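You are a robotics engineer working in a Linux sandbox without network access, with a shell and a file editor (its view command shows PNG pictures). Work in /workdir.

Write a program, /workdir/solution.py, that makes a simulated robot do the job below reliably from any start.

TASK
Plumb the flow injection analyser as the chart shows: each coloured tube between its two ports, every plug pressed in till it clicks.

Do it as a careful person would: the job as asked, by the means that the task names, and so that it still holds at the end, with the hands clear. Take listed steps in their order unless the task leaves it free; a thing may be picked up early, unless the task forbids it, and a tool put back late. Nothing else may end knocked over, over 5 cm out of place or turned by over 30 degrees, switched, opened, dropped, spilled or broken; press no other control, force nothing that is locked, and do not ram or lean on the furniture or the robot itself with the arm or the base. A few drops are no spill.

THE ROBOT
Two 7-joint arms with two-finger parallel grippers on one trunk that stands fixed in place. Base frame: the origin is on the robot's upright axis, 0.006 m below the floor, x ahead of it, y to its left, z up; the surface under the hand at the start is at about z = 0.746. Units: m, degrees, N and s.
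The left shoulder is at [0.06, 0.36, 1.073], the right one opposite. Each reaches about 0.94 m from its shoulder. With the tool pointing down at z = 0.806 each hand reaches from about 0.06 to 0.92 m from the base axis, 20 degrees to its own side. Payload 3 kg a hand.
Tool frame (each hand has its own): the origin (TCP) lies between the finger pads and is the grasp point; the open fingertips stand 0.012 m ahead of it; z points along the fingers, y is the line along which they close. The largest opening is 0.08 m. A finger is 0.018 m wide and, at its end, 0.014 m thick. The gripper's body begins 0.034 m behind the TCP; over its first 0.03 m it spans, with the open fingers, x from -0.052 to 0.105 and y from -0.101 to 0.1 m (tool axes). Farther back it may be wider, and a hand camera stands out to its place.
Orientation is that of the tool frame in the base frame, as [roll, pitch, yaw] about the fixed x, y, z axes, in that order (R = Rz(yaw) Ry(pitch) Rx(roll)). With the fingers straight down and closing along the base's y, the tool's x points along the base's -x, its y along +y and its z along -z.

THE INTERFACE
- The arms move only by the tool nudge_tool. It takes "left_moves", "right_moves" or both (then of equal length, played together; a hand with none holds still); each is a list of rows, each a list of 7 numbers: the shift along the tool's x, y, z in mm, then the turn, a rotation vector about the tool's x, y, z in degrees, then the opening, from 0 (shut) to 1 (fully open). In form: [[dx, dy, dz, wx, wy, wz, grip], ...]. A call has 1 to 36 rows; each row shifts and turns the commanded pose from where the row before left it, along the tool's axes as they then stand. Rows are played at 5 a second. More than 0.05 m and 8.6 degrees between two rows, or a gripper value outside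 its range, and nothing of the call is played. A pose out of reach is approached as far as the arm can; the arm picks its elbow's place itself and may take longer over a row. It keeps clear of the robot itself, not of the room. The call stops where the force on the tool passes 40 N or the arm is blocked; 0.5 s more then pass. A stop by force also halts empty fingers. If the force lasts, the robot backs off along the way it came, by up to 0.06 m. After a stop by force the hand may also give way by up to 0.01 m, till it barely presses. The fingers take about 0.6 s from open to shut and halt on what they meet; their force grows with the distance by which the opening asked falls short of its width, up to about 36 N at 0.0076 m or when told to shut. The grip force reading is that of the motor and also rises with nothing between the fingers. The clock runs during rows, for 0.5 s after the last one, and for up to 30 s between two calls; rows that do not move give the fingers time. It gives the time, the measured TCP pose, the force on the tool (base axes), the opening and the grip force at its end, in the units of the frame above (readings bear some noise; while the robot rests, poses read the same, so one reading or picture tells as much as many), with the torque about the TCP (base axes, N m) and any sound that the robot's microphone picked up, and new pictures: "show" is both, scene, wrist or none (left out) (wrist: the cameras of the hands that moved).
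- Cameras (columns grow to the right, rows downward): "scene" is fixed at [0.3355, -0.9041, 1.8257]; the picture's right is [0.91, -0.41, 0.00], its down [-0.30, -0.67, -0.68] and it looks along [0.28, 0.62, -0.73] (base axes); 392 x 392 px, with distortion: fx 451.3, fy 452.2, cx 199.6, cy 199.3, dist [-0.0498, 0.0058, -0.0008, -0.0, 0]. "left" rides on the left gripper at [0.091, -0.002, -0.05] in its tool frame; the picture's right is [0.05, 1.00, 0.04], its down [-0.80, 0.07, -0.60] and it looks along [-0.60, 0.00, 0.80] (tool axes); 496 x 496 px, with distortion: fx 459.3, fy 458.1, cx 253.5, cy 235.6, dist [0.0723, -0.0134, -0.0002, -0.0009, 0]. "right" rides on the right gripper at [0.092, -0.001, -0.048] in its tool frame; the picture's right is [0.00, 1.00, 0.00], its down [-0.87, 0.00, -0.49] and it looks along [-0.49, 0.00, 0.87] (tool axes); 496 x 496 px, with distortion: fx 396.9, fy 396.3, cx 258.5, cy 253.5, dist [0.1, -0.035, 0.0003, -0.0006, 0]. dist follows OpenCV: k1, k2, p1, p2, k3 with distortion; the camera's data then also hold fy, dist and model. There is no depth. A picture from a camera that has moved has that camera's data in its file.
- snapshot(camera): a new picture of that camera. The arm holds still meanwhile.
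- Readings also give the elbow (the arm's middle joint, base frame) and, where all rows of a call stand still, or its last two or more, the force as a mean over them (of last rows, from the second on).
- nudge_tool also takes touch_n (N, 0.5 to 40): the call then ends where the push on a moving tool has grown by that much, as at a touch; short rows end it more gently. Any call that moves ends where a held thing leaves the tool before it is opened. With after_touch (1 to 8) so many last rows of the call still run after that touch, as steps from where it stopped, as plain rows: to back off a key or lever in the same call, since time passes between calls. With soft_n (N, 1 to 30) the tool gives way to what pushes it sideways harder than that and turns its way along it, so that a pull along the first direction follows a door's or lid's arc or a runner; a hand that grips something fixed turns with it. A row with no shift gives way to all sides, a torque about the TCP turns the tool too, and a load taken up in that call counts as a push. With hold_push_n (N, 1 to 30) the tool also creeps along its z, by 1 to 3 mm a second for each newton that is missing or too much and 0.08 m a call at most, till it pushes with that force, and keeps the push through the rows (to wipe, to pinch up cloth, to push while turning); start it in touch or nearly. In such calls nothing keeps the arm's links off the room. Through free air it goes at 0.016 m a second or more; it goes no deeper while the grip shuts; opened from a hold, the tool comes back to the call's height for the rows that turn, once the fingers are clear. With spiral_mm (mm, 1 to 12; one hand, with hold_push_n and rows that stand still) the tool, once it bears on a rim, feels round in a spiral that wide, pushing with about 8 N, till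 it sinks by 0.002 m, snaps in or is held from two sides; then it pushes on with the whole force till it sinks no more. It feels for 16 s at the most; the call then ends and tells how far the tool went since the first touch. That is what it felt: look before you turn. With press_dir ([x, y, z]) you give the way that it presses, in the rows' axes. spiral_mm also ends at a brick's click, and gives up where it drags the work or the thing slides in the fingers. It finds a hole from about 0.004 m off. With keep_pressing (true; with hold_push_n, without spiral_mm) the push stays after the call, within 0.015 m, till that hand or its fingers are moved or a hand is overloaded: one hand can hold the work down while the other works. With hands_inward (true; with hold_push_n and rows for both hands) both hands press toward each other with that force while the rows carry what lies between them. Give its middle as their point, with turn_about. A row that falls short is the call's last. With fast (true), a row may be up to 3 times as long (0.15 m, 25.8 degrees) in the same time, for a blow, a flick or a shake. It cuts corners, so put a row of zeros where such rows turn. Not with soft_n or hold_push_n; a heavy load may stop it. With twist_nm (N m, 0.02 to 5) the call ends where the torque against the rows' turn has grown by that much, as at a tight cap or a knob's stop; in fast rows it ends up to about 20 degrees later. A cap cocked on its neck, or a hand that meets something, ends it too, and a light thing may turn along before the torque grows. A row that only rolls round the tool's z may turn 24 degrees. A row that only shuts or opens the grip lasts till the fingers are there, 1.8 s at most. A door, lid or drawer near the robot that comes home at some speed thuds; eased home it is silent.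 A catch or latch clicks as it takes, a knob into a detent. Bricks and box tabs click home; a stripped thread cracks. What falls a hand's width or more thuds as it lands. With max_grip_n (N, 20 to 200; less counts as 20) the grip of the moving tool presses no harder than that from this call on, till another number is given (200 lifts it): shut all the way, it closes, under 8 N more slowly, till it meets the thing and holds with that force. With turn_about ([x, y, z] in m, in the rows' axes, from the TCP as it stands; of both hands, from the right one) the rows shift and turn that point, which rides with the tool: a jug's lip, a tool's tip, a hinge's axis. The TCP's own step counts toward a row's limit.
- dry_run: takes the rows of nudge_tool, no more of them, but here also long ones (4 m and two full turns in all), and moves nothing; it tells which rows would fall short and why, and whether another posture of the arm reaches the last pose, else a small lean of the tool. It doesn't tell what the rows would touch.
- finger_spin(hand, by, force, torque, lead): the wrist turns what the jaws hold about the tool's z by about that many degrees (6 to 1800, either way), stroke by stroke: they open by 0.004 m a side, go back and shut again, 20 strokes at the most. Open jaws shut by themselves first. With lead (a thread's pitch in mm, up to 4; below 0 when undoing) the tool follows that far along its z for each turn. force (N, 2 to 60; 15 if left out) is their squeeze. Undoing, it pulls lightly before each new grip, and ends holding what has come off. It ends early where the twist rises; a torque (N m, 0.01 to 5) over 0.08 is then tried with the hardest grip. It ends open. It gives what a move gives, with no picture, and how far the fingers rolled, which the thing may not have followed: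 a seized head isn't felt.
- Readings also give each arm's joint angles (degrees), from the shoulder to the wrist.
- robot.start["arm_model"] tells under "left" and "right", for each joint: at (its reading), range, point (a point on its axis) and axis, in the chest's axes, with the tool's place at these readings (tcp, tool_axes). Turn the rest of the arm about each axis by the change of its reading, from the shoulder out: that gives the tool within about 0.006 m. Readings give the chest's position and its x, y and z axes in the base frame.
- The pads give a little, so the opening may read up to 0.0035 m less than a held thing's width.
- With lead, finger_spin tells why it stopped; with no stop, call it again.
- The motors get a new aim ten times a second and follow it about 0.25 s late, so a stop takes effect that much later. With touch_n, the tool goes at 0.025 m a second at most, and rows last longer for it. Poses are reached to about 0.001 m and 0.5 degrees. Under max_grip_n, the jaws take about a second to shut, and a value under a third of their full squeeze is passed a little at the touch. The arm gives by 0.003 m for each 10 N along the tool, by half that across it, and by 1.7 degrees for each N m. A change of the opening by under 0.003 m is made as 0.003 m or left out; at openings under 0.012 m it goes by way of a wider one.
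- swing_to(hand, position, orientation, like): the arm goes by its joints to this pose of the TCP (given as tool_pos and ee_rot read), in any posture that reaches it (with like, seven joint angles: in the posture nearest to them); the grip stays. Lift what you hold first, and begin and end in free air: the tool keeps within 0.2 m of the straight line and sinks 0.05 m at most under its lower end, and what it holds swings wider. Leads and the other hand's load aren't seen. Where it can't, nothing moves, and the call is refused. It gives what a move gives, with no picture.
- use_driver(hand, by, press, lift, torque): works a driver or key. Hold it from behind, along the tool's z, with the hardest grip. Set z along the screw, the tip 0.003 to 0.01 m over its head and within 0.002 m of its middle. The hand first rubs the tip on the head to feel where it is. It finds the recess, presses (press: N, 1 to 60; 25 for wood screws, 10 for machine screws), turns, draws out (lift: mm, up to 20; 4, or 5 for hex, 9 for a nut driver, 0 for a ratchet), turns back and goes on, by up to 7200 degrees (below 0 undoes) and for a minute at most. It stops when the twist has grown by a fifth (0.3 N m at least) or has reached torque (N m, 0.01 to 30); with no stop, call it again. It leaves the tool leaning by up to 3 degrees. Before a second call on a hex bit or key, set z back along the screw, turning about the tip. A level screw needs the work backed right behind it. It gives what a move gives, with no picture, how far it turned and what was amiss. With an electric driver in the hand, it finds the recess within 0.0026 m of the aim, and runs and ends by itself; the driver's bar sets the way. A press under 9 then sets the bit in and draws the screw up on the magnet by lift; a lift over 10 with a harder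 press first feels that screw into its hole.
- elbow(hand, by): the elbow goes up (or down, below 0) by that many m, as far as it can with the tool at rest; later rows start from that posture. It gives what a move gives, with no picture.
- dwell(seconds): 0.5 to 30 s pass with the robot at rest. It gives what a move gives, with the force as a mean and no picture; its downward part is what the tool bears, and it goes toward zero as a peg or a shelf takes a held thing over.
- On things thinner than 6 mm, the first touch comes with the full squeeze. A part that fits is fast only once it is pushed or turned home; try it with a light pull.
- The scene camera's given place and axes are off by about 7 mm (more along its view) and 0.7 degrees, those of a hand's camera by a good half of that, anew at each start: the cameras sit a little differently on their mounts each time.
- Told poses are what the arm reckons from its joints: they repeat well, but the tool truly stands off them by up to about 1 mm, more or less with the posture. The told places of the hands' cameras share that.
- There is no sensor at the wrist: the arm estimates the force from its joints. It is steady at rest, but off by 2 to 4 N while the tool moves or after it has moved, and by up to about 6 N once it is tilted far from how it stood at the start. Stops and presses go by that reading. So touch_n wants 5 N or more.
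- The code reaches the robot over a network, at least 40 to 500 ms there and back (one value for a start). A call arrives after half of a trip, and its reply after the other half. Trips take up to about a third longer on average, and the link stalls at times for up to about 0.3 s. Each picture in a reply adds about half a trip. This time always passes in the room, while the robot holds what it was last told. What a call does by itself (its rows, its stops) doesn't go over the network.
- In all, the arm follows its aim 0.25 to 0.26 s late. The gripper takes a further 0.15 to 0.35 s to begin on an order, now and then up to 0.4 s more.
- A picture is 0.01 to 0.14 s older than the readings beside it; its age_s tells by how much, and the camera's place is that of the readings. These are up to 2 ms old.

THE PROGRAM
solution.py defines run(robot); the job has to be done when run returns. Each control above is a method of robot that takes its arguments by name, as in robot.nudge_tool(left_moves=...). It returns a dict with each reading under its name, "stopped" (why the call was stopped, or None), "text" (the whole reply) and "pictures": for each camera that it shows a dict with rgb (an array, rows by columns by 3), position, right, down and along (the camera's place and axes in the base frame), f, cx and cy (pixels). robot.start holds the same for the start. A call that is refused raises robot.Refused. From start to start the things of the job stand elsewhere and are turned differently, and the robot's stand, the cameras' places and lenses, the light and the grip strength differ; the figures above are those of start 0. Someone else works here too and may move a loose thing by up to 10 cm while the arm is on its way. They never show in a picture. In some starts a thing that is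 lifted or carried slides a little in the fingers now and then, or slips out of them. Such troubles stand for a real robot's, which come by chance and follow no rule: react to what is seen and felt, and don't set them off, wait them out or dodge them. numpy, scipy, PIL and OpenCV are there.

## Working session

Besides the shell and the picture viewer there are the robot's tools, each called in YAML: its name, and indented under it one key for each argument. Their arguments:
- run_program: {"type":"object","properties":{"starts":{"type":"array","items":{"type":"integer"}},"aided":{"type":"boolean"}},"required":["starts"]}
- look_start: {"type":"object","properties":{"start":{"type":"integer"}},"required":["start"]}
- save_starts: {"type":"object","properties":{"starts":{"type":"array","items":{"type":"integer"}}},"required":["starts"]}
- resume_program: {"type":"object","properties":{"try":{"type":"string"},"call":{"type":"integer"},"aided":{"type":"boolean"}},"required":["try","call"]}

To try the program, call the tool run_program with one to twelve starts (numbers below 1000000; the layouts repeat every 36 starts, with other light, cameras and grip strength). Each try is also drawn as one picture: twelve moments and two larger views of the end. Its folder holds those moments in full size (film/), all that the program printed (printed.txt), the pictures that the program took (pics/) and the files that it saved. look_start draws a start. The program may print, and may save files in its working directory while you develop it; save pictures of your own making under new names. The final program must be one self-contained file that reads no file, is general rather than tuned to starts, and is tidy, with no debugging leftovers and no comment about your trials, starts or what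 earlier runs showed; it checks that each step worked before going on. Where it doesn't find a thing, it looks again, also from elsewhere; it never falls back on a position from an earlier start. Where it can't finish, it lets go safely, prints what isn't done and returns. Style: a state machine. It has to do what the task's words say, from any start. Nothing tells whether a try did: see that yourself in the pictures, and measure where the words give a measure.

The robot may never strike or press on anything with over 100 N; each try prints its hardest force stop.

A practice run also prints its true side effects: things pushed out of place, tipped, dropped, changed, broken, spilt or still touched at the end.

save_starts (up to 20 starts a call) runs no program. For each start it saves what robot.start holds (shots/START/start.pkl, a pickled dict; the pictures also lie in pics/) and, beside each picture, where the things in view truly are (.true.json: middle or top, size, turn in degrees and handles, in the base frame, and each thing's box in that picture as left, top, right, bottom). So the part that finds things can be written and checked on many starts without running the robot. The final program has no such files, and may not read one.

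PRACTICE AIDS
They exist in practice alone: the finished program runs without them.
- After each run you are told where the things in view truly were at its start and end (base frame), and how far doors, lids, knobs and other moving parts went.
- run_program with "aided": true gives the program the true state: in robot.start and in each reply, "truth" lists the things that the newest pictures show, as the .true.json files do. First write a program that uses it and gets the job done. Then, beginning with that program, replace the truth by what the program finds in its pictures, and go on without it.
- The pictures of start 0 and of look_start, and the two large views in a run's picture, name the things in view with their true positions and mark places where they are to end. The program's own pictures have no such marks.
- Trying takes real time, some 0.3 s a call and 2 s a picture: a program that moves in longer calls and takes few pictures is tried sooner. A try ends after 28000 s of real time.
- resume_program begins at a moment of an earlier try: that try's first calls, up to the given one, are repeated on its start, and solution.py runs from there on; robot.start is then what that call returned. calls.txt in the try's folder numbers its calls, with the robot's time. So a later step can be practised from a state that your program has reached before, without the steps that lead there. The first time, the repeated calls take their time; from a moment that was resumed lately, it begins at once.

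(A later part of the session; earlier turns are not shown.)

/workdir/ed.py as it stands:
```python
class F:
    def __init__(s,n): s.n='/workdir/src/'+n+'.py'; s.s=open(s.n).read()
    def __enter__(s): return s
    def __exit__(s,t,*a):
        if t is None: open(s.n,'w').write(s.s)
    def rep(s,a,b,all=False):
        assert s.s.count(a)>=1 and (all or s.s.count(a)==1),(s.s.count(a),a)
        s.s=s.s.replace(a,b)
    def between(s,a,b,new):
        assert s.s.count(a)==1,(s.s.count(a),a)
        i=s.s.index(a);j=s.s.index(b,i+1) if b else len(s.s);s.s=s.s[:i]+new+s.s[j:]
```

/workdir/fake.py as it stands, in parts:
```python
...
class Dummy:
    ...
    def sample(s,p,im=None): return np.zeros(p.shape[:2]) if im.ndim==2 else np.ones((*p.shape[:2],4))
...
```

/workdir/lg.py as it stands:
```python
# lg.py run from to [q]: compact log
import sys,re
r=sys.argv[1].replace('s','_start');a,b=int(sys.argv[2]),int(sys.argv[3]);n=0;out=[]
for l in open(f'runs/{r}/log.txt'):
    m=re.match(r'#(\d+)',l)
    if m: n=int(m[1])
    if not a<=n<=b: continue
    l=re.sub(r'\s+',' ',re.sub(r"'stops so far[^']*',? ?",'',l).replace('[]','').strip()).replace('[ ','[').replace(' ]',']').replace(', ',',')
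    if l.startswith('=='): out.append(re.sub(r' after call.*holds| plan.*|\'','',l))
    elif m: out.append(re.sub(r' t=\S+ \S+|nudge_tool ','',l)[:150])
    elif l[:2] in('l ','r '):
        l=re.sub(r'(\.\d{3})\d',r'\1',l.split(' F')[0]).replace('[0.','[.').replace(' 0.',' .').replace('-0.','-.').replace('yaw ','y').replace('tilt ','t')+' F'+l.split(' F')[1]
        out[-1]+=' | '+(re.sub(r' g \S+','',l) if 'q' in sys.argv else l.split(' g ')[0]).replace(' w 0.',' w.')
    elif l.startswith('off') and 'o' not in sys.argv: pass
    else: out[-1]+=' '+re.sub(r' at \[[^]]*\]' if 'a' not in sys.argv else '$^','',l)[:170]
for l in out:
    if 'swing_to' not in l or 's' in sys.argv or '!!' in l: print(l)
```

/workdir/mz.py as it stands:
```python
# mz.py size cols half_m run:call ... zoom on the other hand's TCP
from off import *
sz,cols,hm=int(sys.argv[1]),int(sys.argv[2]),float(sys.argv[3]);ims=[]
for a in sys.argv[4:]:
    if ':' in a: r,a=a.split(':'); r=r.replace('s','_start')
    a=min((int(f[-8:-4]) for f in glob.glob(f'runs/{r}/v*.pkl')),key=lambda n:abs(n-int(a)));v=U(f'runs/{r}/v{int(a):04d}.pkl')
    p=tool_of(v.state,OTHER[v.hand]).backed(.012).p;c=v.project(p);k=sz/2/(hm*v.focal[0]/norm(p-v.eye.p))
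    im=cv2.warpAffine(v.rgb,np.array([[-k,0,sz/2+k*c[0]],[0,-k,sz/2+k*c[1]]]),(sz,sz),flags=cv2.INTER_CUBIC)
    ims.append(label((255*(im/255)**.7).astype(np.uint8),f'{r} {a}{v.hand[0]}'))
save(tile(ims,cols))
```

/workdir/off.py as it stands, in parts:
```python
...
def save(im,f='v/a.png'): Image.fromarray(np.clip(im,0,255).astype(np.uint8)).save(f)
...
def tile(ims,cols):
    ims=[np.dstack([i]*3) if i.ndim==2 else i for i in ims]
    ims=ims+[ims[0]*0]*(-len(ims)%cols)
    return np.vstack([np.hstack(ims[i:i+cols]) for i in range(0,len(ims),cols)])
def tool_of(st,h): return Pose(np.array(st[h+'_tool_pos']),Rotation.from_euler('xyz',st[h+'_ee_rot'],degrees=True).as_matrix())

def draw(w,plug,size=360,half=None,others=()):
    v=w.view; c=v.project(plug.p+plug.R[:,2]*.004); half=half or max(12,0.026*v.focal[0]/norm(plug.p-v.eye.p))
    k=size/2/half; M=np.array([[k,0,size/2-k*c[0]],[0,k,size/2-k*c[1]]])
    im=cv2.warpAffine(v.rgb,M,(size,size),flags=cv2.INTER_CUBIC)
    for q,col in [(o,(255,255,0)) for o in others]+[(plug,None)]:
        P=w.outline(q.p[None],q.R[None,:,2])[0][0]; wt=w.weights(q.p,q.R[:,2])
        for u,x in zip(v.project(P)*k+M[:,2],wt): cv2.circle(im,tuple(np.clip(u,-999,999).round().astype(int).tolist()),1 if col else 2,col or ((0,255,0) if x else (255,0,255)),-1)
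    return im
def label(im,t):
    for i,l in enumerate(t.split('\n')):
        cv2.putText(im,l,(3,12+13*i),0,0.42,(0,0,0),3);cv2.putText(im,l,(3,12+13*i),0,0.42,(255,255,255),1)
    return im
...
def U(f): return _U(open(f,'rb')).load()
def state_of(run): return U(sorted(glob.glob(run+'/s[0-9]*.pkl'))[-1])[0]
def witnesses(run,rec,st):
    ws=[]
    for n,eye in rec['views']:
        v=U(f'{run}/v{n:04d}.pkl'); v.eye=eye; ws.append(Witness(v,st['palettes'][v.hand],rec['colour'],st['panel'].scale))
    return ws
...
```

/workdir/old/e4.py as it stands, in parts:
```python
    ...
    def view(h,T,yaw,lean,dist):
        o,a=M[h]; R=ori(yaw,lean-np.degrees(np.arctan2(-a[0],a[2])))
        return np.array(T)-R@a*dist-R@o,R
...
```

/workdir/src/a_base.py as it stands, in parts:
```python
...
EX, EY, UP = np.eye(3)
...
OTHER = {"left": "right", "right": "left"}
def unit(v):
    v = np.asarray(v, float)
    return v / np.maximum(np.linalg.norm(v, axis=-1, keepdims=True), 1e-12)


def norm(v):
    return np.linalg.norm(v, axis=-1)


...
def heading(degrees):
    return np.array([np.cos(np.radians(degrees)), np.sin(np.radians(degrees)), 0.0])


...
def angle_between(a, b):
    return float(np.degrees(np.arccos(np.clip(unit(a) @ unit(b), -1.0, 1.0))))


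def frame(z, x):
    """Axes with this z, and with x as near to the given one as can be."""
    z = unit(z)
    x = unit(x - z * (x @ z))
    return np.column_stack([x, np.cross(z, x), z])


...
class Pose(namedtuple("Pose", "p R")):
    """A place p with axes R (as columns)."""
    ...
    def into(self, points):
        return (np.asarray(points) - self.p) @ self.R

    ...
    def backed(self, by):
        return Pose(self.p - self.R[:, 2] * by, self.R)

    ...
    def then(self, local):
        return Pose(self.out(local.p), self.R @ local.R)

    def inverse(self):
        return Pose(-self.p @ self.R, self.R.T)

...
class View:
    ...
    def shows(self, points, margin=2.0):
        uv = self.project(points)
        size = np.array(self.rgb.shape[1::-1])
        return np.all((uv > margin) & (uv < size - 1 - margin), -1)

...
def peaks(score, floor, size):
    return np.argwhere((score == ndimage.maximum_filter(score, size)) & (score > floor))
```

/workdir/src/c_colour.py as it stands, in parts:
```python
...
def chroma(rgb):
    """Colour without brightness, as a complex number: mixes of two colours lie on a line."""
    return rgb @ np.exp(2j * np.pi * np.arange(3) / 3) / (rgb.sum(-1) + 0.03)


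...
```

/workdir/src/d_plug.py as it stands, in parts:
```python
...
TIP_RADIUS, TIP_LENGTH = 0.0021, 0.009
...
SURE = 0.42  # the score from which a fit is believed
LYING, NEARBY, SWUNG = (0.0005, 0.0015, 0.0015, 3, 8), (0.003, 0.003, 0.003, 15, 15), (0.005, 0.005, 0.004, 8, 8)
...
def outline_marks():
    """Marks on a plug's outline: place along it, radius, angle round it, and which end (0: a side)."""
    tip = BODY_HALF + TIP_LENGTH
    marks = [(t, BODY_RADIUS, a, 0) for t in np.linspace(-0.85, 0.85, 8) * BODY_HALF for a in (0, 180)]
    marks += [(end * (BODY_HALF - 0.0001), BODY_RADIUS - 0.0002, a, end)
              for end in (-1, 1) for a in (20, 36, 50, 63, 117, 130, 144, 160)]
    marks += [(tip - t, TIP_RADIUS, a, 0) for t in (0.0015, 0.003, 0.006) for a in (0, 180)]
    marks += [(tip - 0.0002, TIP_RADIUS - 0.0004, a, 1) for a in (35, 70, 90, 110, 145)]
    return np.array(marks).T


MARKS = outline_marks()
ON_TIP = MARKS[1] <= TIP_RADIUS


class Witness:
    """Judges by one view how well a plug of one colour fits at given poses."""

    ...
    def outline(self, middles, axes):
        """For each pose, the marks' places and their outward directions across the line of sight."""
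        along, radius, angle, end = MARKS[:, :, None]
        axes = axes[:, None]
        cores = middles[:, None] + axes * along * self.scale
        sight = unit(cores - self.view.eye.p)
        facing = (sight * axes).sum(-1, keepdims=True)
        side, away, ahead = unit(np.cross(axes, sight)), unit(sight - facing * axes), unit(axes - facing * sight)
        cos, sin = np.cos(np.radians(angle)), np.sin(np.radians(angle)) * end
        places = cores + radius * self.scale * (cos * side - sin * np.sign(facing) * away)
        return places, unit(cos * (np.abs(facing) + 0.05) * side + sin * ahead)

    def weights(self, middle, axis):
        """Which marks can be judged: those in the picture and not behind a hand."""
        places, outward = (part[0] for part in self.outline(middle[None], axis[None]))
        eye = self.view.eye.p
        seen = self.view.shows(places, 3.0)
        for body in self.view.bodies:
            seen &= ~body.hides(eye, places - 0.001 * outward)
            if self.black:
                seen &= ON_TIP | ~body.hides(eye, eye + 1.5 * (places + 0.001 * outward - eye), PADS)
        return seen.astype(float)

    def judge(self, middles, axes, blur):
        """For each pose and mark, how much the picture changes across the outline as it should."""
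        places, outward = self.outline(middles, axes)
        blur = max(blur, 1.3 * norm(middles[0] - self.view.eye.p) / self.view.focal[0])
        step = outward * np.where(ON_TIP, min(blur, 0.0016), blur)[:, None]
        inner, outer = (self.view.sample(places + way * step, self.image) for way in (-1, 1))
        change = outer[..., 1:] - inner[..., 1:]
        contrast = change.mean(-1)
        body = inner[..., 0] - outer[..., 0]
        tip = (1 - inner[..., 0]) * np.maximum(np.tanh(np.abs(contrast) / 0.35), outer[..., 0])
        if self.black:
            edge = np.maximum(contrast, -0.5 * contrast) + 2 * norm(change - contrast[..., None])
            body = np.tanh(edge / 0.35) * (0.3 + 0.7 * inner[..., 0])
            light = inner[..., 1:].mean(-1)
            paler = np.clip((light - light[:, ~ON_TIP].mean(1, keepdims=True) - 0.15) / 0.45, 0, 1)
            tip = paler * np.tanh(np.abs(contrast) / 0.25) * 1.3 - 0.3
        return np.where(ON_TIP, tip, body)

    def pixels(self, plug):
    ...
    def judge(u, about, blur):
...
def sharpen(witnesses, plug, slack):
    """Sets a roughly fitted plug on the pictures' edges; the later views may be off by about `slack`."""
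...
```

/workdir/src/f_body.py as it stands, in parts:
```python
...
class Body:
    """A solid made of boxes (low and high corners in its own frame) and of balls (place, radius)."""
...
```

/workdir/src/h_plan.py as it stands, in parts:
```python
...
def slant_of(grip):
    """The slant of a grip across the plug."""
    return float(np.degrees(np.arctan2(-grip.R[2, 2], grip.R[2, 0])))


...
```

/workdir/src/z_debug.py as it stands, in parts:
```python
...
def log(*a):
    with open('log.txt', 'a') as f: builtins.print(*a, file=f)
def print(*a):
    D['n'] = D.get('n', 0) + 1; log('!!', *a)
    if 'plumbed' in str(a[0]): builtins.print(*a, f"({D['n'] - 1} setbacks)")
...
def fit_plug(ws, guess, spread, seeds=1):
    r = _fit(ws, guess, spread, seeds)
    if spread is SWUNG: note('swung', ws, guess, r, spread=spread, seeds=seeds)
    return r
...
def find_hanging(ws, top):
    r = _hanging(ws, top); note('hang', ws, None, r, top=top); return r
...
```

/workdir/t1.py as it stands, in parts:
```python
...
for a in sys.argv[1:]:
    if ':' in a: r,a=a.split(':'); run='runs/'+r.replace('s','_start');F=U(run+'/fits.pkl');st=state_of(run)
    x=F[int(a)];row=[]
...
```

```bash
cd /workdir && export OMP_NUM_THREADS=1 && cat > t_hang.py <<'E'
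# t_hang.py kind runs...: refit and compare with the truth
exec(open('off.py').read())
kind=sys.argv[1];E=[];bad=[]
for run in sorted(r for a in sys.argv[2:] for r in glob.glob('runs/'+a.replace('s','_start'))):
    F=U(run+'/fits.pkl');st=state_of(run)
    for i,x in enumerate(F):
        if x['kind']!=kind: continue
        ws=witnesses(run,x,st);tr=[t for t in (ws[0].view.truth or []) if t['name'].startswith(x['colour']+' l')]
        if not tr: continue
        for w in ws: w.view.bodies=[Body(b.pose,b.boxes,edges=b.boxes) for b in w.view.bodies]
        top=tool_of(ws[0].view.state,OTHER[ws[0].view.hand]).p
        tr=[t for t in tr if .04<norm(t['centre']-top)<.3]
        if not tr: continue
        r=find_hanging(ws,x['top']) if kind=='hang' else (relocate(ws,x['guess']) if 'relocate' in globals() else fit_plug(ws,x['guess'],SWUNG,4))
        name=run[5:].replace('_start','s')+f':{i}'
        if r is None: print(name,'none');continue
        t=min(tr,key=lambda t:norm(t['centre']-r.plug.p));e=1000*(r.plug.backed(-.0015).p-t['centre']);dt=angle_between(r.plug.R[:,2],-UP)-t.get('tilt',0)
        E.append([norm(e),abs(dt),r.scores[0],min(r.scores)])
        if norm(e)>3 or abs(dt)>12: print(name,x['colour'][:3],e.round(0),round(dt),t.get('tilt',0),r.scores.round(2),end=' | ');bad.append((name,ws,r))
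E=np.array(E);print('\n',len(E),np.percentile(E,[5,50,90,100],axis=0).T.round(2).tolist())
ims=[]
for name,ws,r in bad[:15]:
    for w,sc in zip(ws,r.scores): h=1.5*0.026*w.view.focal[0]/norm(r.plug.p-w.view.eye.p);ims.append(label(draw(w,r.plug,170,h),f"{name} {sc:.2f}"))
if ims: save(tile(ims,8),f'v/{kind}.png')
E
(timeout 560 python t_hang.py hang '014*' > v/h1.txt 2>&1 & timeout 560 python t_hang.py swung '014*' > v/h2.txt 2>&1; wait); cat v/h1.txt v/h2.txt
```

```text
014s0:5 blu [-0.  4.  3.] 0 14 [0.77 0.74] | 014s0:16 yel [0. 2. 3.] 0 8 [0.8  0.82] | 014s0:39 gre [ 0. -2.  3.] -1 8 [0.9  0.89] | 014s0:52 ora [ 0. -2.  2.] 2 5 [0.89 0.89] | 014s0:60 pur [   9.  -65. -106.] -32 37 [0.57 0.67] | 014s1:19 yel [-0.  2.  2.] -1 10 [0.74 0.8 ] | 014s16:13 blu [-1.  4.  5.] -18 20 [0.59 0.39] | 014s16:17 blu [1. 2. 4.] -23 33 [0.46 0.63] | 014s16:25 blu [-1.  2.  4.] -5 51 [0.54 0.6 ] | 014s16:52 red [-1.  0. -2.] 103 32 [0.89 0.23] | 014s2:29 red [ 0. -2.  3.] -2 10 [0.87 0.83] | 014s2:40 gre [ 0. -2.  4.] -1 9 [0.84 0.83] | 014s2:49 ora [ 13. -39. 184.] 28 10 [0.68 0.36] | 014s2:93 pur [ -8. -15.  16.] -64 74 [0.3  0.65] | 014s2:99 pur [ 11. -10. 148.] 42 46 [0.43 0.49] | 014s2:106 pur [ -5. -15. 154.] -96 123 [0.39 0.66] | 014s22:9 blu [2. 3. 4.] -1 8 [0.94 0.15] | 014s22:11 blu [-1. -3. -2.] -3 7 [0.84 0.88] | 014s22:46 red [-1. -3. -2.] -4 18 [0.62 0.64] | 014s22:56 red [-0. -2. -2.] 1 41 [0.73 0.65] | 014s22:97 pur [ 1. -1.  3.] -3 27 [0.79 0.88] | 014s7:5 blu [-1.  4.  7.] -2 31 [0.4  0.62] | 014s7:11 blu [ -2.  16. 184.] 53 19 [0.47 0.38] | 014s7:12 blu [  4.  13. 180.] 9 19 [0.41 0.46] | 014s7:23 blu [1. 3. 4.] -11 32 [0.51 0.38] | 014s7:55 gre [ 0. -3.  3.] -1 7 [0.85 0.87] | 014s7:75 pur [0. 0. 3.] 4 9 [0.36 0.58] | 
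 80 [[0.48, 1.83, 7.09, 188.65], [0.14, 3.32, 18.35, 102.75], [0.41, 0.75, 0.87, 0.94], [0.36, 0.68, 0.86, 0.89]]
014s0:61 pur [   9.  -63. -105.] -30 36 [0.52 0.71] | 014s16:5 blu [0. 7. 3.] 21 6 [0.76 0.52] | 014s16:14 blu [-0.  9. 10.] -16 20 [0.45 0.72] | 014s16:18 blu [1. 6. 7.] -17 33 [0.57 0.81] | 014s16:26 blu [-4.  4.  2.] 1 51 [0.68 0.64] | 014s16:53 red [0. 2. 2.] 116 32 [0.68 0.68] | 014s2:50 ora [ 54. -11. 197.] 47 10 [0.6  0.36] | 014s2:56 ora [ 1.  3. -1.] 6 21 [0.89 0.89] | 014s2:89 pur [-15.  17.   3.] 4 74 [0.12 0.83] | 014s2:94 pur [-1. -2.  7.] -65 78 [0.31 0.18] | 014s2:107 pur [-12. -19. 156.] -68 122 [0.61 0.46] | 014s22:10 blu [7. 1. 5.] 2 8 [0.16 0.92] | 014s22:12 blu [-1.  2.  4.] 0 8 [0.96 0.87] | 014s22:16 blu [-0.  6. -1.] 6 47 [0.66 0.76] | 014s22:57 red [ 4. -1. -5.] -1 41 [0.75 0.79] | 014s22:69 gre [ 1. -2.  4.] -1 9 [0.86 0.89] | 014s7:6 blu [-3.  4.  5.] -2 31 [0.69 0.59] | 014s7:13 blu [  5.  22. 195.] 28 19 [0.59 0.41] | 014s7:24 blu [1. 4. 6.] -10 32 [0.75 0.58] | 014s7:76 pur [-1. 10.  7.] 5 9 [0.55 0.7 ] | 
 76 [[0.35, 1.28, 9.23, 204.89], [0.04, 1.34, 16.41, 115.65], [0.43, 0.78, 0.94, 0.98], [0.39, 0.76, 0.89, 0.9]]
```

View /workdir/v/swung.png

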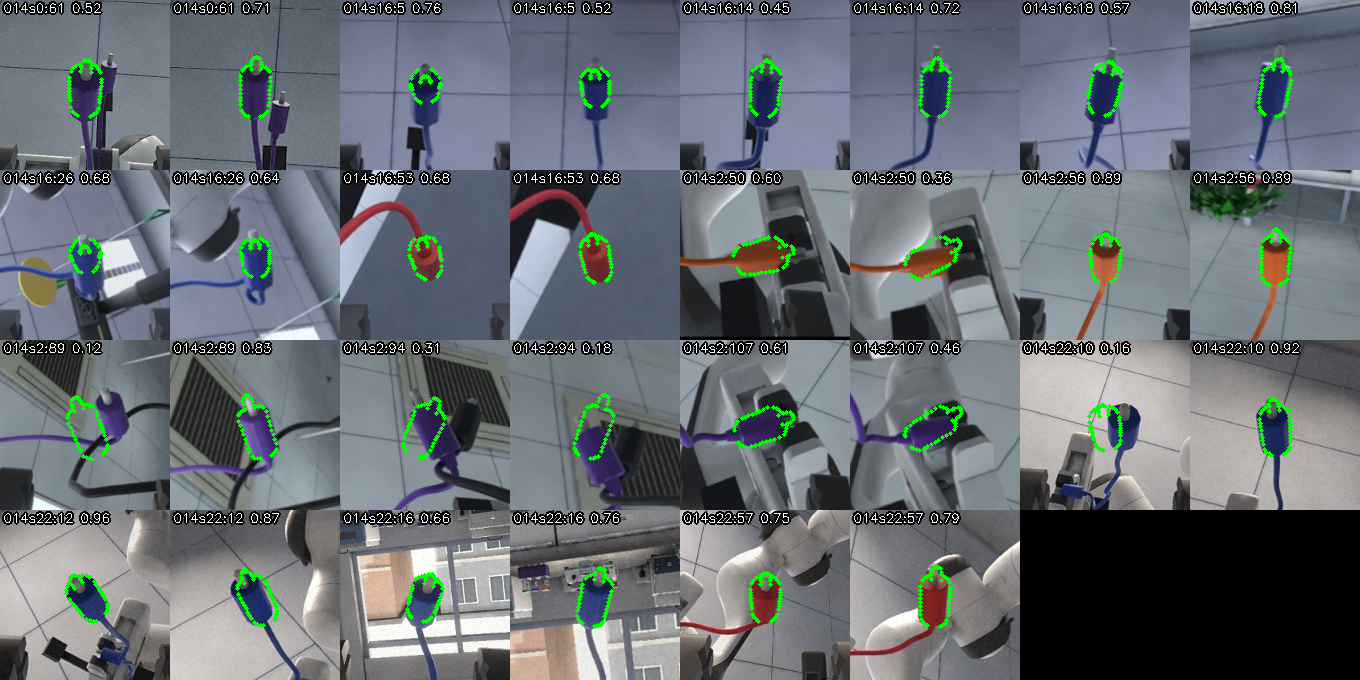

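```bash
cd /workdir && export OMP_NUM_THREADS=1 && python - <<'E'
from ed import F
with F('d_plug') as f:
    f.rep('''        contrast = change.mean(-1)
        body = inner[..., 0] - outer[..., 0]
        tip = (1 - inner[..., 0]) * np.maximum(np.tanh(np.abs(contrast) / 0.35), outer[..., 0])
        if self.black:
            edge = np.maximum(contrast, -0.5 * contrast) + 2 * norm(change - contrast[..., None])
            body = np.tanh(edge / 0.35) * (0.3 + 0.7 * inner[..., 0])
''','''        contrast = change.mean(-1)
        edge = np.tanh((np.maximum(contrast, -0.5 * contrast) + 2 * norm(change - contrast[..., None])) / 0.35)
        body = 0.6 * (inner[..., 0] - outer[..., 0]) + 0.4 * edge * np.tanh(4 * (inner[..., 0] - 0.7 * outer[..., 0]))
        tip = (1 - inner[..., 0]) * np.maximum(np.tanh(np.abs(contrast) / 0.35), outer[..., 0])
        if self.black:
            body = edge * (0.3 + 0.7 * inner[..., 0])
''')
E
cat >> off.py <<'E'
if os.environ.get('ONE'):
    def relocate(ws,g):
        r=fit_plug(ws[:1],g,SWUNG,4);return r._replace(plug=sharpen(ws[:1],r.plug,0))
E
(ONE=1 timeout 560 python t_hang.py swung '014*' > v/h1.txt 2>&1 & timeout 560 python t_hang.py swung '014*' > v/h2.txt 2>&1; wait); cat v/h1.txt v/h2.txt
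```

```text
014s0:61 pur [   7.  -68. -113.] -27 36 [0.7] | 014s1:3 blu [ 2.  2. -2.] 1 18 [0.95] | 014s1:56 ora [ 2.  4. -4.] 0 19 [0.96] | 014s16:3 blu [ 0. -5.  3.] 11 10 [0.75] | 014s16:5 blu [-0.  8.  5.] 20 6 [0.79] | 014s16:18 blu [2. 4. 9.] -17 33 [0.81] | 014s16:22 blu [-4.  3. -1.] 6 71 [0.79] | 014s16:26 blu [ 1.  3. -2.] 2 51 [0.74] | 014s16:40 yel [-2.  1.  3.] 1 21 [0.87] | 014s16:53 red [1. 2. 4.] 116 32 [0.7] | 014s2:6 blu [-0.  1.  4.] 1 7 [0.85] | 014s2:50 ora [ 56. -11. 195.] 55 10 [0.71] | 014s2:94 pur [-2.  1. -1.] -39 78 [0.55] | 014s2:107 pur [-13. -20. 159.] -59 122 [0.68] | 014s22:69 gre [ 1. -2.  4.] 0 9 [0.89] | 014s7:6 blu [-4.  4.  6.] 2 31 [0.73] | 014s7:13 blu [  4.  23. 196.] 35 19 [0.69] | 014s7:24 blu [2. 6. 9.] -10 32 [0.83] | 014s7:40 red [-0.  4.  5.] 4 5 [0.82] | 014s7:45 red [-0.  3.  4.] 2 6 [0.85] | 014s7:76 pur [-1.  6.  9.] -1 9 [0.64] | 
 76 [[0.48, 2.05, 9.01, 203.52], [0.11, 0.71, 14.02, 116.36], [0.69, 0.85, 0.95, 0.99], [0.69, 0.85, 0.95, 0.99]]
014s0:61 pur [   9.  -63. -104.] -31 36 [0.59 0.76] | 014s16:5 blu [-0.  7.  3.] 21 6 [0.79 0.59] | 014s16:14 blu [-0.  9.  9.] -16 20 [0.54 0.75] | 014s16:18 blu [1. 6. 6.] -17 33 [0.61 0.84] | 014s16:26 blu [-4.  4.  2.] 1 51 [0.73 0.7 ] | 014s16:53 red [-0.  2.  2.] 115 32 [0.7  0.71] | 014s2:30 red [ 1. -2.  3.] 0 10 [0.91 0.86] | 014s2:50 ora [ 54. -11. 197.] 45 10 [0.64 0.43] | 014s2:89 pur [-15.  17.   3.] 4 74 [0.12 0.85] | 014s2:94 pur [0. 6. 3.] -60 78 [0.26 0.39] | 014s2:107 pur [-12. -20. 158.] -67 122 [0.68 0.5 ] | 014s22:10 blu [8. 3. 8.] 2 8 [0.19 0.94] | 014s22:12 blu [-1.  2.  4.] 0 8 [0.97 0.89] | 014s22:16 blu [-0.  4. -1.] 5 47 [0.76 0.79] | 014s22:57 red [ 4. -1. -5.] -1 41 [0.82 0.84] | 014s22:69 gre [ 1. -2.  4.] -1 9 [0.89 0.91] | 014s7:6 blu [-3.  5.  4.] 6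 31 [0.58 0.78] | 014s7:13 blu [  5.  22. 195.] 31 19 [0.64 0.5 ] | 014s7:24 blu [1. 4. 6.] -10 32 [0.77 0.63] | 014s7:76 pur [-1.  9.  7.] 5 9 [0.62 0.73] | 
 76 [[0.43, 1.37, 9.82, 205.02], [0.04, 1.4, 16.45, 115.45], [0.53, 0.84, 0.95, 0.99], [0.46, 0.81, 0.91, 0.93]]
```

```bash
cd /workdir && export OMP_NUM_THREADS=1 && python - <<'E'
exec(open('off.py').read())
ims=[]
for r,i in [(16,5),(16,18),(7,6),(7,24),(7,76),(7,40)]:
    run=f'runs/014_start{r}';F=U(run+'/fits.pkl');st=state_of(run);x=F[i];w=witnesses(run,x,st)[0]
    w.view.bodies=[]
    f=fit_plug([w],x['guess'],SWUNG,4);p=f.plug;h=0.026*w.view.focal[0]/norm(p.p-w.view.eye.p)
    tr=[t for t in w.view.truth if t['name'].startswith(x['colour']+' l')];t=min(tr,key=lambda t:norm(t['centre']-p.p))
    if i==5: print(t)
    pal=st['palettes'][w.view.hand];print(pal.white.round(),np.round(pal.ground,3),np.round(chroma(np.median(w.rgb.reshape(-1,3),0)/pal.white),3),st['panel'].scale)
    ims.append(draw(w,p,220,h));w.view.rgb=(np.dstack([w.image[...,0]]*3)*255).astype(np.uint8);ims.append(draw(w,p,220,h))
save(tile(ims,6))
E
```

```text
{'name': 'blue luer plug', 'centre': [0.463, -0.041, 1.004], 'size': [0.013, 0.013, 0.035], 'yaw': -149.0, 'tilt': 6, 'foot_top_z': [0.986, 1.022]}
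[185. 195. 207.] (-0.038-0.035j) (-0.022-0.029j) 0.942058252166257
[185. 195. 207.] (-0.038-0.035j) (-0.023-0.031j) 0.942058252166257
[223. 222. 233.] (-0.054-0.042j) (-0.009-0.014j) 0.9619312793579633
[223. 222. 233.] (-0.054-0.042j) (-0.013-0.016j) 0.9619312793579633
[223. 222. 233.] (-0.054-0.042j) (-0.013-0.016j) 0.9619312793579633
[223. 222. 233.] (-0.054-0.042j) (-0.014-0.016j) 0.9619312793579633
```

View /workdir/v/a.png

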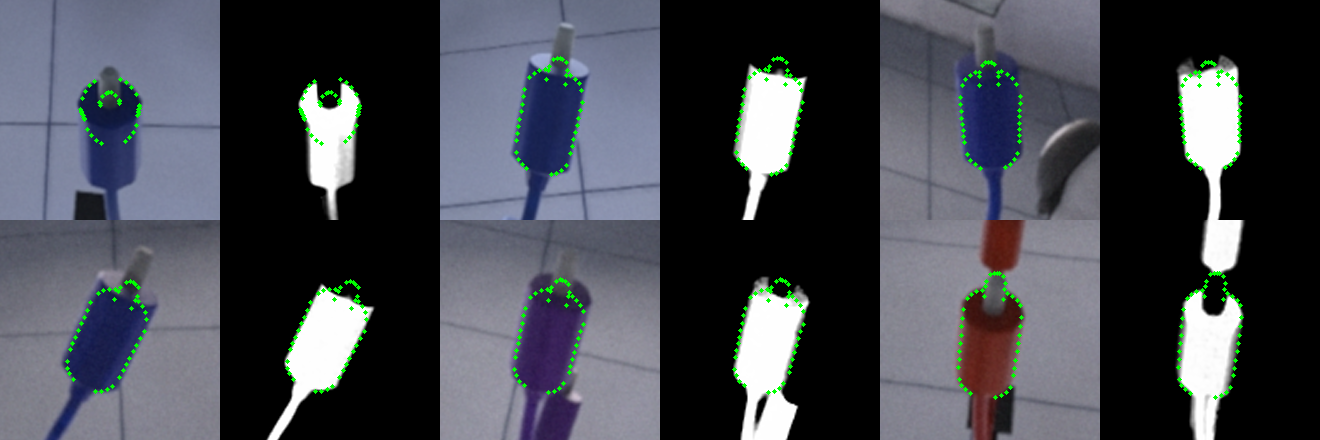

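```bash
cd /workdir && export OMP_NUM_THREADS=1 && python - <<'E'
from ed import F
with F('d_plug') as f:
    f.rep('''    marks += [(tip - 0.0002, TIP_RADIUS - 0.0004, a, 1) for a in (35, 70, 90, 110, 145)]
''','''    marks += [(tip - 0.0002, TIP_RADIUS - 0.0004, a, 1) for a in (35, 70, 90, 110, 145)]
    marks += [(t, radius, -a, end) for t, radius, a, end in marks if end == 1 and radius > TIP_RADIUS]
''')
    f.rep('''ON_TIP = MARKS[1] <= TIP_RADIUS
''','''ON_TIP = MARKS[1] <= TIP_RADIUS
# Seen at a flat angle, the body's front face mirrors the room, and the colour ends at its near rim.
NEAR_RIM = MARKS[2] < 0
FAR_RIM = (MARKS[3] == 1) & ~ON_TIP & ~NEAR_RIM
''')
    f.rep('''        return places, unit(cos * (np.abs(facing) + 0.05) * side + sin * ahead)
''','''        return places, unit(cos * (np.abs(facing) + 0.05) * side + sin * ahead) * np.where(angle < 0, -1, 1)
''')
    f.rep("seen = self.view.shows(places, 3.0)","seen = self.view.shows(places, 3.0) & ~NEAR_RIM")
    f.rep('''        body = 0.6 * (inner[..., 0] - outer[..., 0]) + 0.4 * edge * np.tanh(4 * (inner[..., 0] - 0.7 * outer[..., 0]))
        tip = (1 - inner[..., 0]) * np.maximum(np.tanh(np.abs(contrast) / 0.35), outer[..., 0])
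''','''        body = 0.7 * inner[..., 0] + 0.3 * edge * np.tanh(4 * inner[..., 0]) - 1.1 * outer[..., 0]
        tip = (1 - inner[..., 0]) * np.maximum(np.tanh(np.abs(contrast) / 0.2), outer[..., 0])
''')
    f.rep('''        return np.where(ON_TIP, tip, body)
''','''        scores = np.where(ON_TIP, tip, body)
        scores[:, FAR_RIM] = np.maximum(scores[:, FAR_RIM], 0.9 * scores[:, NEAR_RIM])
        return scores * ~NEAR_RIM
''')
E
(ONE=1 timeout 560 python t_hang.py swung '014*' > v/h1.txt 2>&1 & timeout 560 python t_hang.py swung '014*' > v/h2.txt 2>&1; wait); cat v/h1.txt v/h2.txt
```

```text
014s0:17 yel [-0. -2. -3.] 1 8 [0.9] | 014s0:61 pur [   7.  -70. -117.] -30 36 [0.72] | 014s1:56 ora [ 3.  4. -5.] 0 19 [0.95] | 014s16:5 blu [0. 4. 5.] 2 6 [0.72] | 014s16:18 blu [2. 4. 8.] -17 33 [0.8] | 014s16:22 blu [-7.  2.  1.] -1 71 [0.73] | 014s16:26 blu [ 0.  3. -2.] 2 51 [0.72] | 014s16:40 yel [-2.  1.  2.] 1 21 [0.89] | 014s16:53 red [1. 3. 5.] 116 32 [0.69] | 014s2:6 blu [-0.  1.  3.] 0 7 [0.88] | 014s2:50 ora [ 57. -11. 195.] 55 10 [0.71] | 014s2:87 pur [-1.  3. -1.] 0 65 [0.78] | 014s2:94 pur [-2. -1. -0.] -39 78 [0.46] | 014s2:107 pur [-11. -19. 157.] -59 122 [0.68] | 014s22:69 gre [ 1. -2.  4.] 0 9 [0.92] | 014s7:6 blu [-2.  4.  3.] 0 31 [0.79] | 014s7:13 blu [  3.  23. 196.] 34 19 [0.71] | 014s7:24 blu [2. 6. 9.] -10 32 [0.84] | 014s7:40 red [-0.  4.  5.] 4 5 [0.82] | 014s7:45 red [-0.  3.  4.] 1 6 [0.87] | 014s7:76 pur [-1.  6.  7.] -8 9 [0.61] | 
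 76 [[0.5, 1.9, 7.13, 203.24], [0.11, 0.73, 9.27, 116.32], [0.69, 0.85, 0.97, 0.99], [0.69, 0.85, 0.97, 0.99]]
014s0:61 pur [   9.  -65. -107.] -28 36 [0.55 0.79] | 014s1:56 ora [ 1.  3. -2.] 0 19 [0.95 0.86] | 014s16:14 blu [-0.  9.  9.] -16 20 [0.52 0.78] | 014s16:18 blu [ 1. -1.  2.] -17 33 [0.73 0.71] | 014s16:53 red [0. 2. 3.] 115 32 [0.69 0.69] | 014s2:30 red [ 1. -1.  3.] 0 10 [0.94 0.89] | 014s2:50 ora [ 54. -12. 198.] 53 10 [0.62 0.45] | 014s2:87 pur [-4.  4. -1.] 2 65 [0.43 0.89] | 014s2:89 pur [-15.  17.   3.] 4 74 [0.17 0.88] | 014s2:94 pur [-1.  7.  3.] -59 78 [0.23 0.4 ] | 014s2:107 pur [-11. -19. 156.] -68 122 [0.66 0.45] | 014s22:12 blu [-1.  2.  4.] 0 8 [0.97 0.92] | 014s22:16 blu [-0.  3. -1.] 5 47 [0.78 0.8 ] | 014s22:57 red [ 4. -1. -5.] -1 41 [0.81 0.86] | 014s22:69 gre [ 1. -1.  4.] -1 9 [0.92 0.93] | 014s22:94 pur [ 1. -1.  3.] -2 7 [0.96 0.92] | 014s7:13 blu [  5.  22. 195.] 33 19 [0.7  0.47] | 014s7:24 blu [1. 4. 5.] -10 32 [0.8  0.63] | 014s7:76 pur [-0.  8.  6.] 4 9 [0.58 0.73] | 
 76 [[0.34, 1.4, 6.98, 205.97], [0.09, 1.03, 12.88, 115.3], [0.52, 0.85, 0.97, 0.99], [0.44, 0.8, 0.91, 0.94]]
```

```bash
cd /workdir && export OMP_NUM_THREADS=1 && cat > t2.py <<'E'
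exec(open('off.py').read())
ims=[]
SIDEM=(MARKS[3]==0)&~ON_TIP;REAR=MARKS[3]==-1
for r,i in [(16,5),(16,14),(16,18),(7,24),(7,76),(7,40)]:
    run=f'runs/014_start{r}';F=U(run+'/fits.pkl');st=state_of(run);x=F[i];w=witnesses(run,x,st)[0]
    w.view.bodies=[]
    f=fit_plug([w],x['guess'],SWUNG,4);p=f.plug;h=0.026*w.view.focal[0]/norm(p.p-w.view.eye.p)
    tr=[t for t in w.view.truth if t['name'].startswith(x['colour']+' l')];t=min(tr,key=lambda t:norm(t['centre']-p.p))
    c=[]
    for a in range(0,360,30):
        ax=-UP*np.cos(np.radians(t['tilt']))+heading(a)*np.sin(np.radians(t['tilt']));c.append(fit_plug([w],Pose(np.array(t['centre']),frame(ax,EX)).backed(.0015),(.0004,.0004,.0004,2,2)))
    g=max(c,key=lambda f:f.scores[0])
    for q in (f,g):
        s=w.judge(q.plug.p[None],q.plug.R[None,:,2],.0008)[0];print(r,i,q.scores.round(2),[round(s[m].mean(),2) for m in (SIDEM,REAR,FAR_RIM,ON_TIP)],(1000*x['guess'].into(q.plug.p)).round(),np.degrees(q.plug.R[:,2]@x['guess'].R[:,:2]).round())
        ims.append(draw(w,q.plug,220,h))
save(tile(ims,6))
E
python t2.py | sed 's/np.float..//g'
```

```text
16 5 [0.72] [(0.5), (0.71), (0.84), (0.97)] [-2.  0. -5.] [-8.  1.]
16 5 [0.69] [(0.44), (0.65), (0.88), (0.97)] [1. 0. 1.] [-5.  2.]
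16 14 [0.71] [(0.75), (0.8), (0.41), (0.8)] [-1. -1. -4.] [-24.   6.]
16 14 [0.61] [(0.52), (0.82), (0.35), (0.78)] [ 4. -1.  5.] [-17.   5.]
16 18 [0.8] [(0.92), (0.95), (0.62), (0.67)] [-1.  1. -6.] [-7.  8.]
16 18 [0.8] [(0.83), (0.94), (0.65), (0.75)] [2. 2. 4.] [-30.  12.]
7 24 [0.84] [(0.97), (0.98), (0.57), (0.75)] [-3.  2. -6.] [-3.  2.]
7 24 [0.74] [(0.75), (0.97), (0.57), (0.69)] [2. 0. 4.] [-23.   8.]
7 76 [0.61] [(0.78), (0.63), (0.28), (0.59)] [-4. -2. -7.] [-9.  8.]
7 76 [0.58] [(0.55), (0.67), (0.54), (0.59)] [ 1. -2.  2.] [-4.  8.]
7 40 [0.82] [(0.74), (0.78), (0.84), (0.94)] [-3.  2. -5.] [-12.   2.]
7 40 [0.78] [(0.68), (0.75), (0.84), (0.92)] [0. 1. 0.] [-9.  2.]
```

View /workdir/v/a.png

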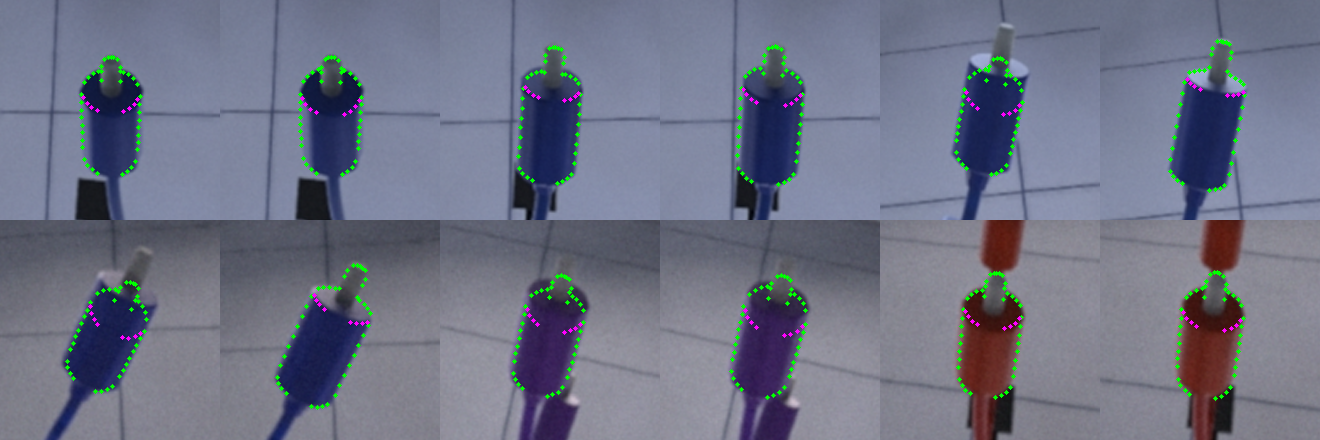

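```bash
cd /workdir && export OMP_NUM_THREADS=1 && python - <<'E'
exec(open('off.py').read())
for kind in('hang','swung'):
  o=[]
  for run in sorted(glob.glob('runs/014*')):
    F=U(run+'/fits.pkl')
    for i,x in enumerate(F):
        if x['kind']!=kind: continue
        c=[]
        for n,e in x['views']:
            v=U(f'{run}/v{n:04d}.pkl');tr=[t for t in v.truth or [] if t['name'].startswith(x['colour']+' l')]
            if tr: c.append(np.array(min(tr,key=lambda t:norm(t['centre']-x['fit'].plug.p))['centre']))
        if len(c)==2 and norm(c[0]-x['fit'].plug.p)<.02: o.append(round(1000*norm(c[0]-c[1])))
  print(kind,np.bincount(np.minimum(o,15)))
E
```

```text
hang [37 32  5  0  0  0  0  0  0  0  0  0  0  0  0  1]
swung [56 10  3  2  0  0  0  0  1  1  0  0  0  0  0  1]
```

```bash
cd /workdir && export OMP_NUM_THREADS=1 && python - <<'E'
from ed import F
with F('d_plug') as f:
    f.rep('''        inner, outer = (self.view.sample(places + way * step, self.image) for way in (-1, 1))
''','''        gloss = outward * np.where(ON_TIP | self.black, 0.0, 0.0005)[:, None]
        inner, outer = (self.view.sample(places + by, self.image) for by in (-step - gloss, step))
''')
    f.rep("np.arange(-0.24, -0.03, 0.004)","np.arange(-0.27, -0.03, 0.004)")
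    f.rep('''    guesses = []
    for spot in sorted(map(tuple, peaks(likely, 0.1, 5))''','''    likely *= norm(grid - holder) > 0.06
    guesses = []
    for spot in sorted(map(tuple, peaks(likely, 0.1, 5))''')
    f.rep('''    return max((fit for fit in fits if fit.score > SURE), key=lambda fit: fit.score - 3 * fit.plug.p[2], default=None)
''','''    fits = [fit for fit in fits if fit.score > SURE and norm(fit.plug.p - holder) > 0.05]
    return max(fits, key=lambda fit: fit.score - 3 * fit.plug.p[2], default=None)
''')
E
(ONE=1 timeout 560 python t_hang.py swung '014*' > v/h1.txt 2>&1 & timeout 560 python t_hang.py hang '014*' > v/h2.txt 2>&1; wait); cat v/h1.txt v/h2.txt
```

```text
014s0:17 yel [-0. -3. -4.] 2 8 [0.94] | 014s0:49 ora [-1.  2. -3.] 0 10 [0.98] | 014s0:61 pur [   8.  -65. -106.] -27 36 [0.7] | 014s1:20 yel [-1. -3. -4.] 0 10 [0.95] | 014s1:56 ora [ 3.  4. -6.] 0 19 [0.98] | 014s16:3 blu [ 1. -2.  3.] 2 10 [0.69] | 014s16:5 blu [-0.  3.  4.] 2 6 [0.83] | 014s16:10 blu [ 3.  1. -2.] -1 56 [0.83] | 014s16:18 blu [1. 3. 6.] -17 33 [0.85] | 014s16:22 blu [ 6. -3. -2.] 1 71 [0.81] | 014s16:26 blu [-3.  3.  1.] 0 51 [0.72] | 014s16:48 red [-1. -2. -2.] 4 3 [0.8] | 014s16:53 red [2. 3. 6.] 116 32 [0.72] | 014s2:18 yel [-0.  2. -2.] 1 10 [0.95] | 014s2:50 ora [ 57. -10. 194.] 55 10 [0.78] | 014s2:87 pur [-1.  3. -1.] 0 65 [0.84] | 014s2:94 pur [-3.  2. -2.] -39 78 [0.52] | 014s2:107 pur [-11. -19. 156.] -59 122 [0.8] | 014s22:38 red [ 0. -2. -3.] 1 5 [0.97] | 014s22:41 red [-0.  2. -3.] -4 13 [0.95] | 014s22:98 pur [ 2.  2. -3.] -1 27 [0.93] | 014s7:13 blu [  7.  21. 193.] 33 19 [0.76] | 014s7:24 blu [2. 4. 7.] -10 32 [0.88] | 
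 76 [[0.47, 2.16, 6.97, 202.28], [0.12, 0.64, 7.87, 116.38], [0.72, 0.89, 0.97, 0.99], [0.72, 0.89, 0.97, 0.99]]
014s0:5 blu [-0.  4.  3.] 0 14 [0.91 0.89] | 014s0:16 yel [0. 2. 3.] -1 8 [0.88 0.92] | 014s0:39 gre [ 0. -2.  3.] 0 8 [0.92 0.93] | 014s0:60 pur [   9.  -65. -107.] -26 37 [0.72 0.85] | 014s16:13 blu [-1.  3.  4.] -17 20 [0.74 0.64] | 014s16:17 blu [2. 1. 2.] -23 33 [0.68 0.82] | 014s2:29 red [ 0. -2.  3.] -1 10 [0.92 0.89] | 014s2:40 gre [ 0. -2.  4.] -1 9 [0.89 0.89] | 014s2:49 ora [ -1. -17.   4.] 5 10 [0.16 0.81] | 014s2:88 pur [0. 1. 1.] -28 74 [0.7  0.76] | 014s2:99 pur [14.  7. 12.] 88 46 [0.56 0.37] | 014s2:102 pur [ 0.  2. -3.] 1 32 [0.73 0.84] | 014s2:106 pur [  5.  12. 101.] 49 123 [0.5  0.47] | 014s22:9 blu [-2. -4. -4.] -5 8 [0.98 0.1 ] | 014s22:11 blu [-1. -3. -2.] -2 7 [0.97 0.98] | 014s22:46 red [-1. -3. -2.] -2 18 [0.76 0.83] | 014s22:56 red [-0. -3. -3.] 0 41 [0.9  0.79] | 014s22:97 pur [ 1. -1.  3.] -2 27 [0.92 0.93] | 014s7:5 blu [-0.  3.  4.] -7 31 [0.77 0.71] | 014s7:23 blu [-0.  3.  2.] -4 32 [0.72 0.68] | 014s7:55 gre [ 0. -2.  3.] 0 7 [0.89 0.9 ] | 
 80 [[0.45, 1.46, 4.52, 125.68], [0.27, 1.95, 6.51, 88.28], [0.6, 0.84, 0.93, 0.98], [0.51, 0.81, 0.92, 0.97]]
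```

View /workdir/v/hang.png

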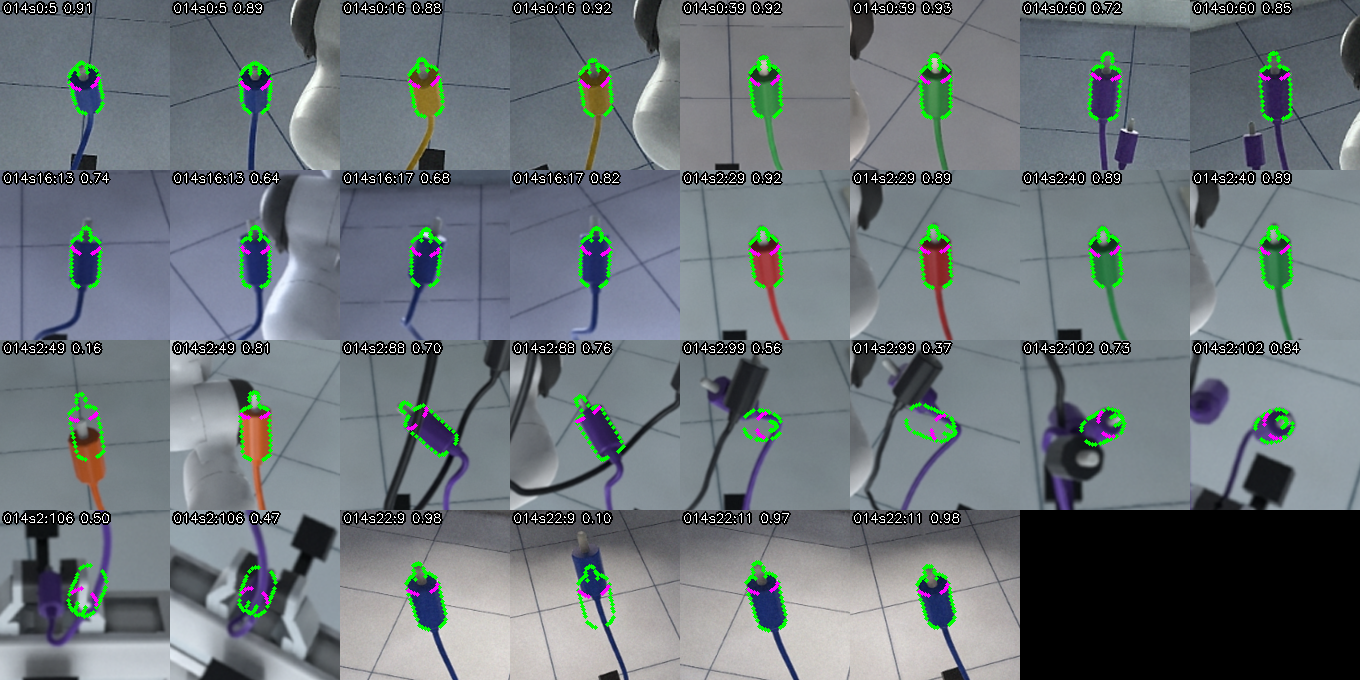

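```bash
cd /workdir && export OMP_NUM_THREADS=1 && cat > t_grip.py <<'E'
exec(open('off.py').read())
import collections
o=collections.defaultdict(list)
for run in sorted(glob.glob('runs/'+sys.argv[1])):
    F=U(run+'/fits.pkl');S=[(int(l.split()[5]),l.split()[2],l) for l in open(run+'/log.txt') if l.startswith('==')]
    for i,x in enumerate(F):
        if x['kind']!='locate' or x['state'] not in('hand_over','line_up') or (x['state']=='hand_over' and len(x['views'])>1): continue
        n=x['views'][0][0];k=max(j for j,s in enumerate(S) if s[0]<n);prev=S[k-1][1]
        if prev=='change_hands': prev+='_'+re.findall(r"\('(\w+)', \[",S[k-1][2])[0]
        v=U(f'{run}/v{n:04d}.pkl');g=x['fit'].plug.inverse().then(tool_of(v.state,OTHER[v.hand] if x['state']=='hand_over' else v.hand))
        if x['state']=='hand_over': o[prev].append((1000*g.p[2],1000*g.p[0],slant_of(g)))
        else: o['L_'+prev].append((1000*g.p[2],1000*g.p[0],np.degrees(g.R[2,0])))
for k,v in o.items():
    v=np.array(v);print(k,len(v),*[f"{n} {np.percentile(v[:,j],[0,10,50,90,100]).round().astype(int).tolist()}" for j,n in enumerate(('along','depth','slant'))])
E
python t_grip.py '014*'
```

```text
pick 20 along [2, 11, 16, 17, 18] depth [5, 5, 6, 8, 12] slant [0, 5, 10, 12, 16]
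L_bring_first 41 along [-13, -12, -10, -9, -9] depth [-2, -1, 1, 3, 4] slant [-3, 0, 2, 7, 24]
release 40 along [-2, 11, 16, 19, 30] depth [-5, 0, 5, 7, 14] slant [-35, 3, 9, 21, 55]
L_bring_second 35 along [-17, -13, -10, -9, -8] depth [-3, -1, 0, 1, 3] slant [-17, -11, 1, 3, 14]
change_hands_tube 9 along [16, 16, 17, 21, 27] depth [-6, -4, 2, 4, 4] slant [-9, 4, 29, 68, 71]
change_hands_front 12 along [14, 14, 16, 17, 19] depth [3, 3, 5, 6, 6] slant [-20, 5, 10, 18, 20]
take_stock 8 along [8, 14, 19, 25, 28] depth [-4, -4, 1, 9, 17] slant [-43, -18, 38, 55, 57]
L_draw_back 7 along [-14, -13, -10, -9, -9] depth [-3, -2, 0, 2, 3] slant [-12, -8, -1, 11, 16]
change_hands_body 1 along [19, 19, 19, 19, 19] depth [3, 3, 3, 3, 3] slant [15, 15, 15, 15, 15]
```

```bash
cd /workdir && export OMP_NUM_THREADS=1 && python lg.py 014s7 38 50 | cut -c1-170; python mz.py 300 4 0.06 014s7:42 44 58 80 951 953 965 986 014s16:163 165 176 189
```

```text
#38 9 | r [.694 -.313 .993] y166 t9.2 F[-1.4,-1.0,1.9] w.0123
== blue hand_over {right: (front,[6.0,-0.0,14.0],10)}
#39 6 | l [.501 .360 1.114] y-40 t.3 F[0.4,-0.3,-0.9] w.0301 | r [.694 -.315 1.113] y166 t9.2 F[-1.5,-0.3,1.5] w.0123
#40 22 | l [.449 .119 1.197] y90 t58.1 F[0.4,1.4,0.8] w.0301 | r [.452 -.013 1.120] y94 t46.2 F[-2.7,-0.5,0.9] w.0123
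#42 look left fit3 locate v[42] 0.63 [0.64] d=[-0.3 0. -1.3] lean=[0.4 0.6] tilt 58.4 TRUE err [-0.4 0. 0.1] tilt 57
#43 9 | l [.451 .034 1.144] y90 t58.4 F[1.5,0.7,0.7] w.0301
#44 look left fit4 locate v[44,42] 0.73 [0.84 0.64] d=[-0.3 -0.1 -0.4] lean=[-1.8 -1.5] tilt 56.2 TRUE err [-0.4 0.5 0.] tilt 57
#45 4 | l [.450 .010 1.129] y90 t56.2 F[-0.1,0.2,0.2] w.0301
#46 1 | l [.450 .010 1.129] y90 t56.2 F[1.2,0.3,-0.1] w.0123
#47 1 | r [.452 -.013 1.120] y94 t46.2 F[-2.0,-0.8,0.9] w.0301
#48 6 | r [.463 -.058 1.124] y94 t46.2 F[-1.3,0.2,1.2] w.0301
== blue catch {left: (rear,[0.0,0.0,-9.7],-90)}
#49 28 | l [.469 -.000 1.234] y-90 t5.1 F[0.3,-1.3,-0.8] w.0123 | r [.525 -.149 1.033] y115 t102.1 F[-1.8,-1.5,1.0] w.0403
```

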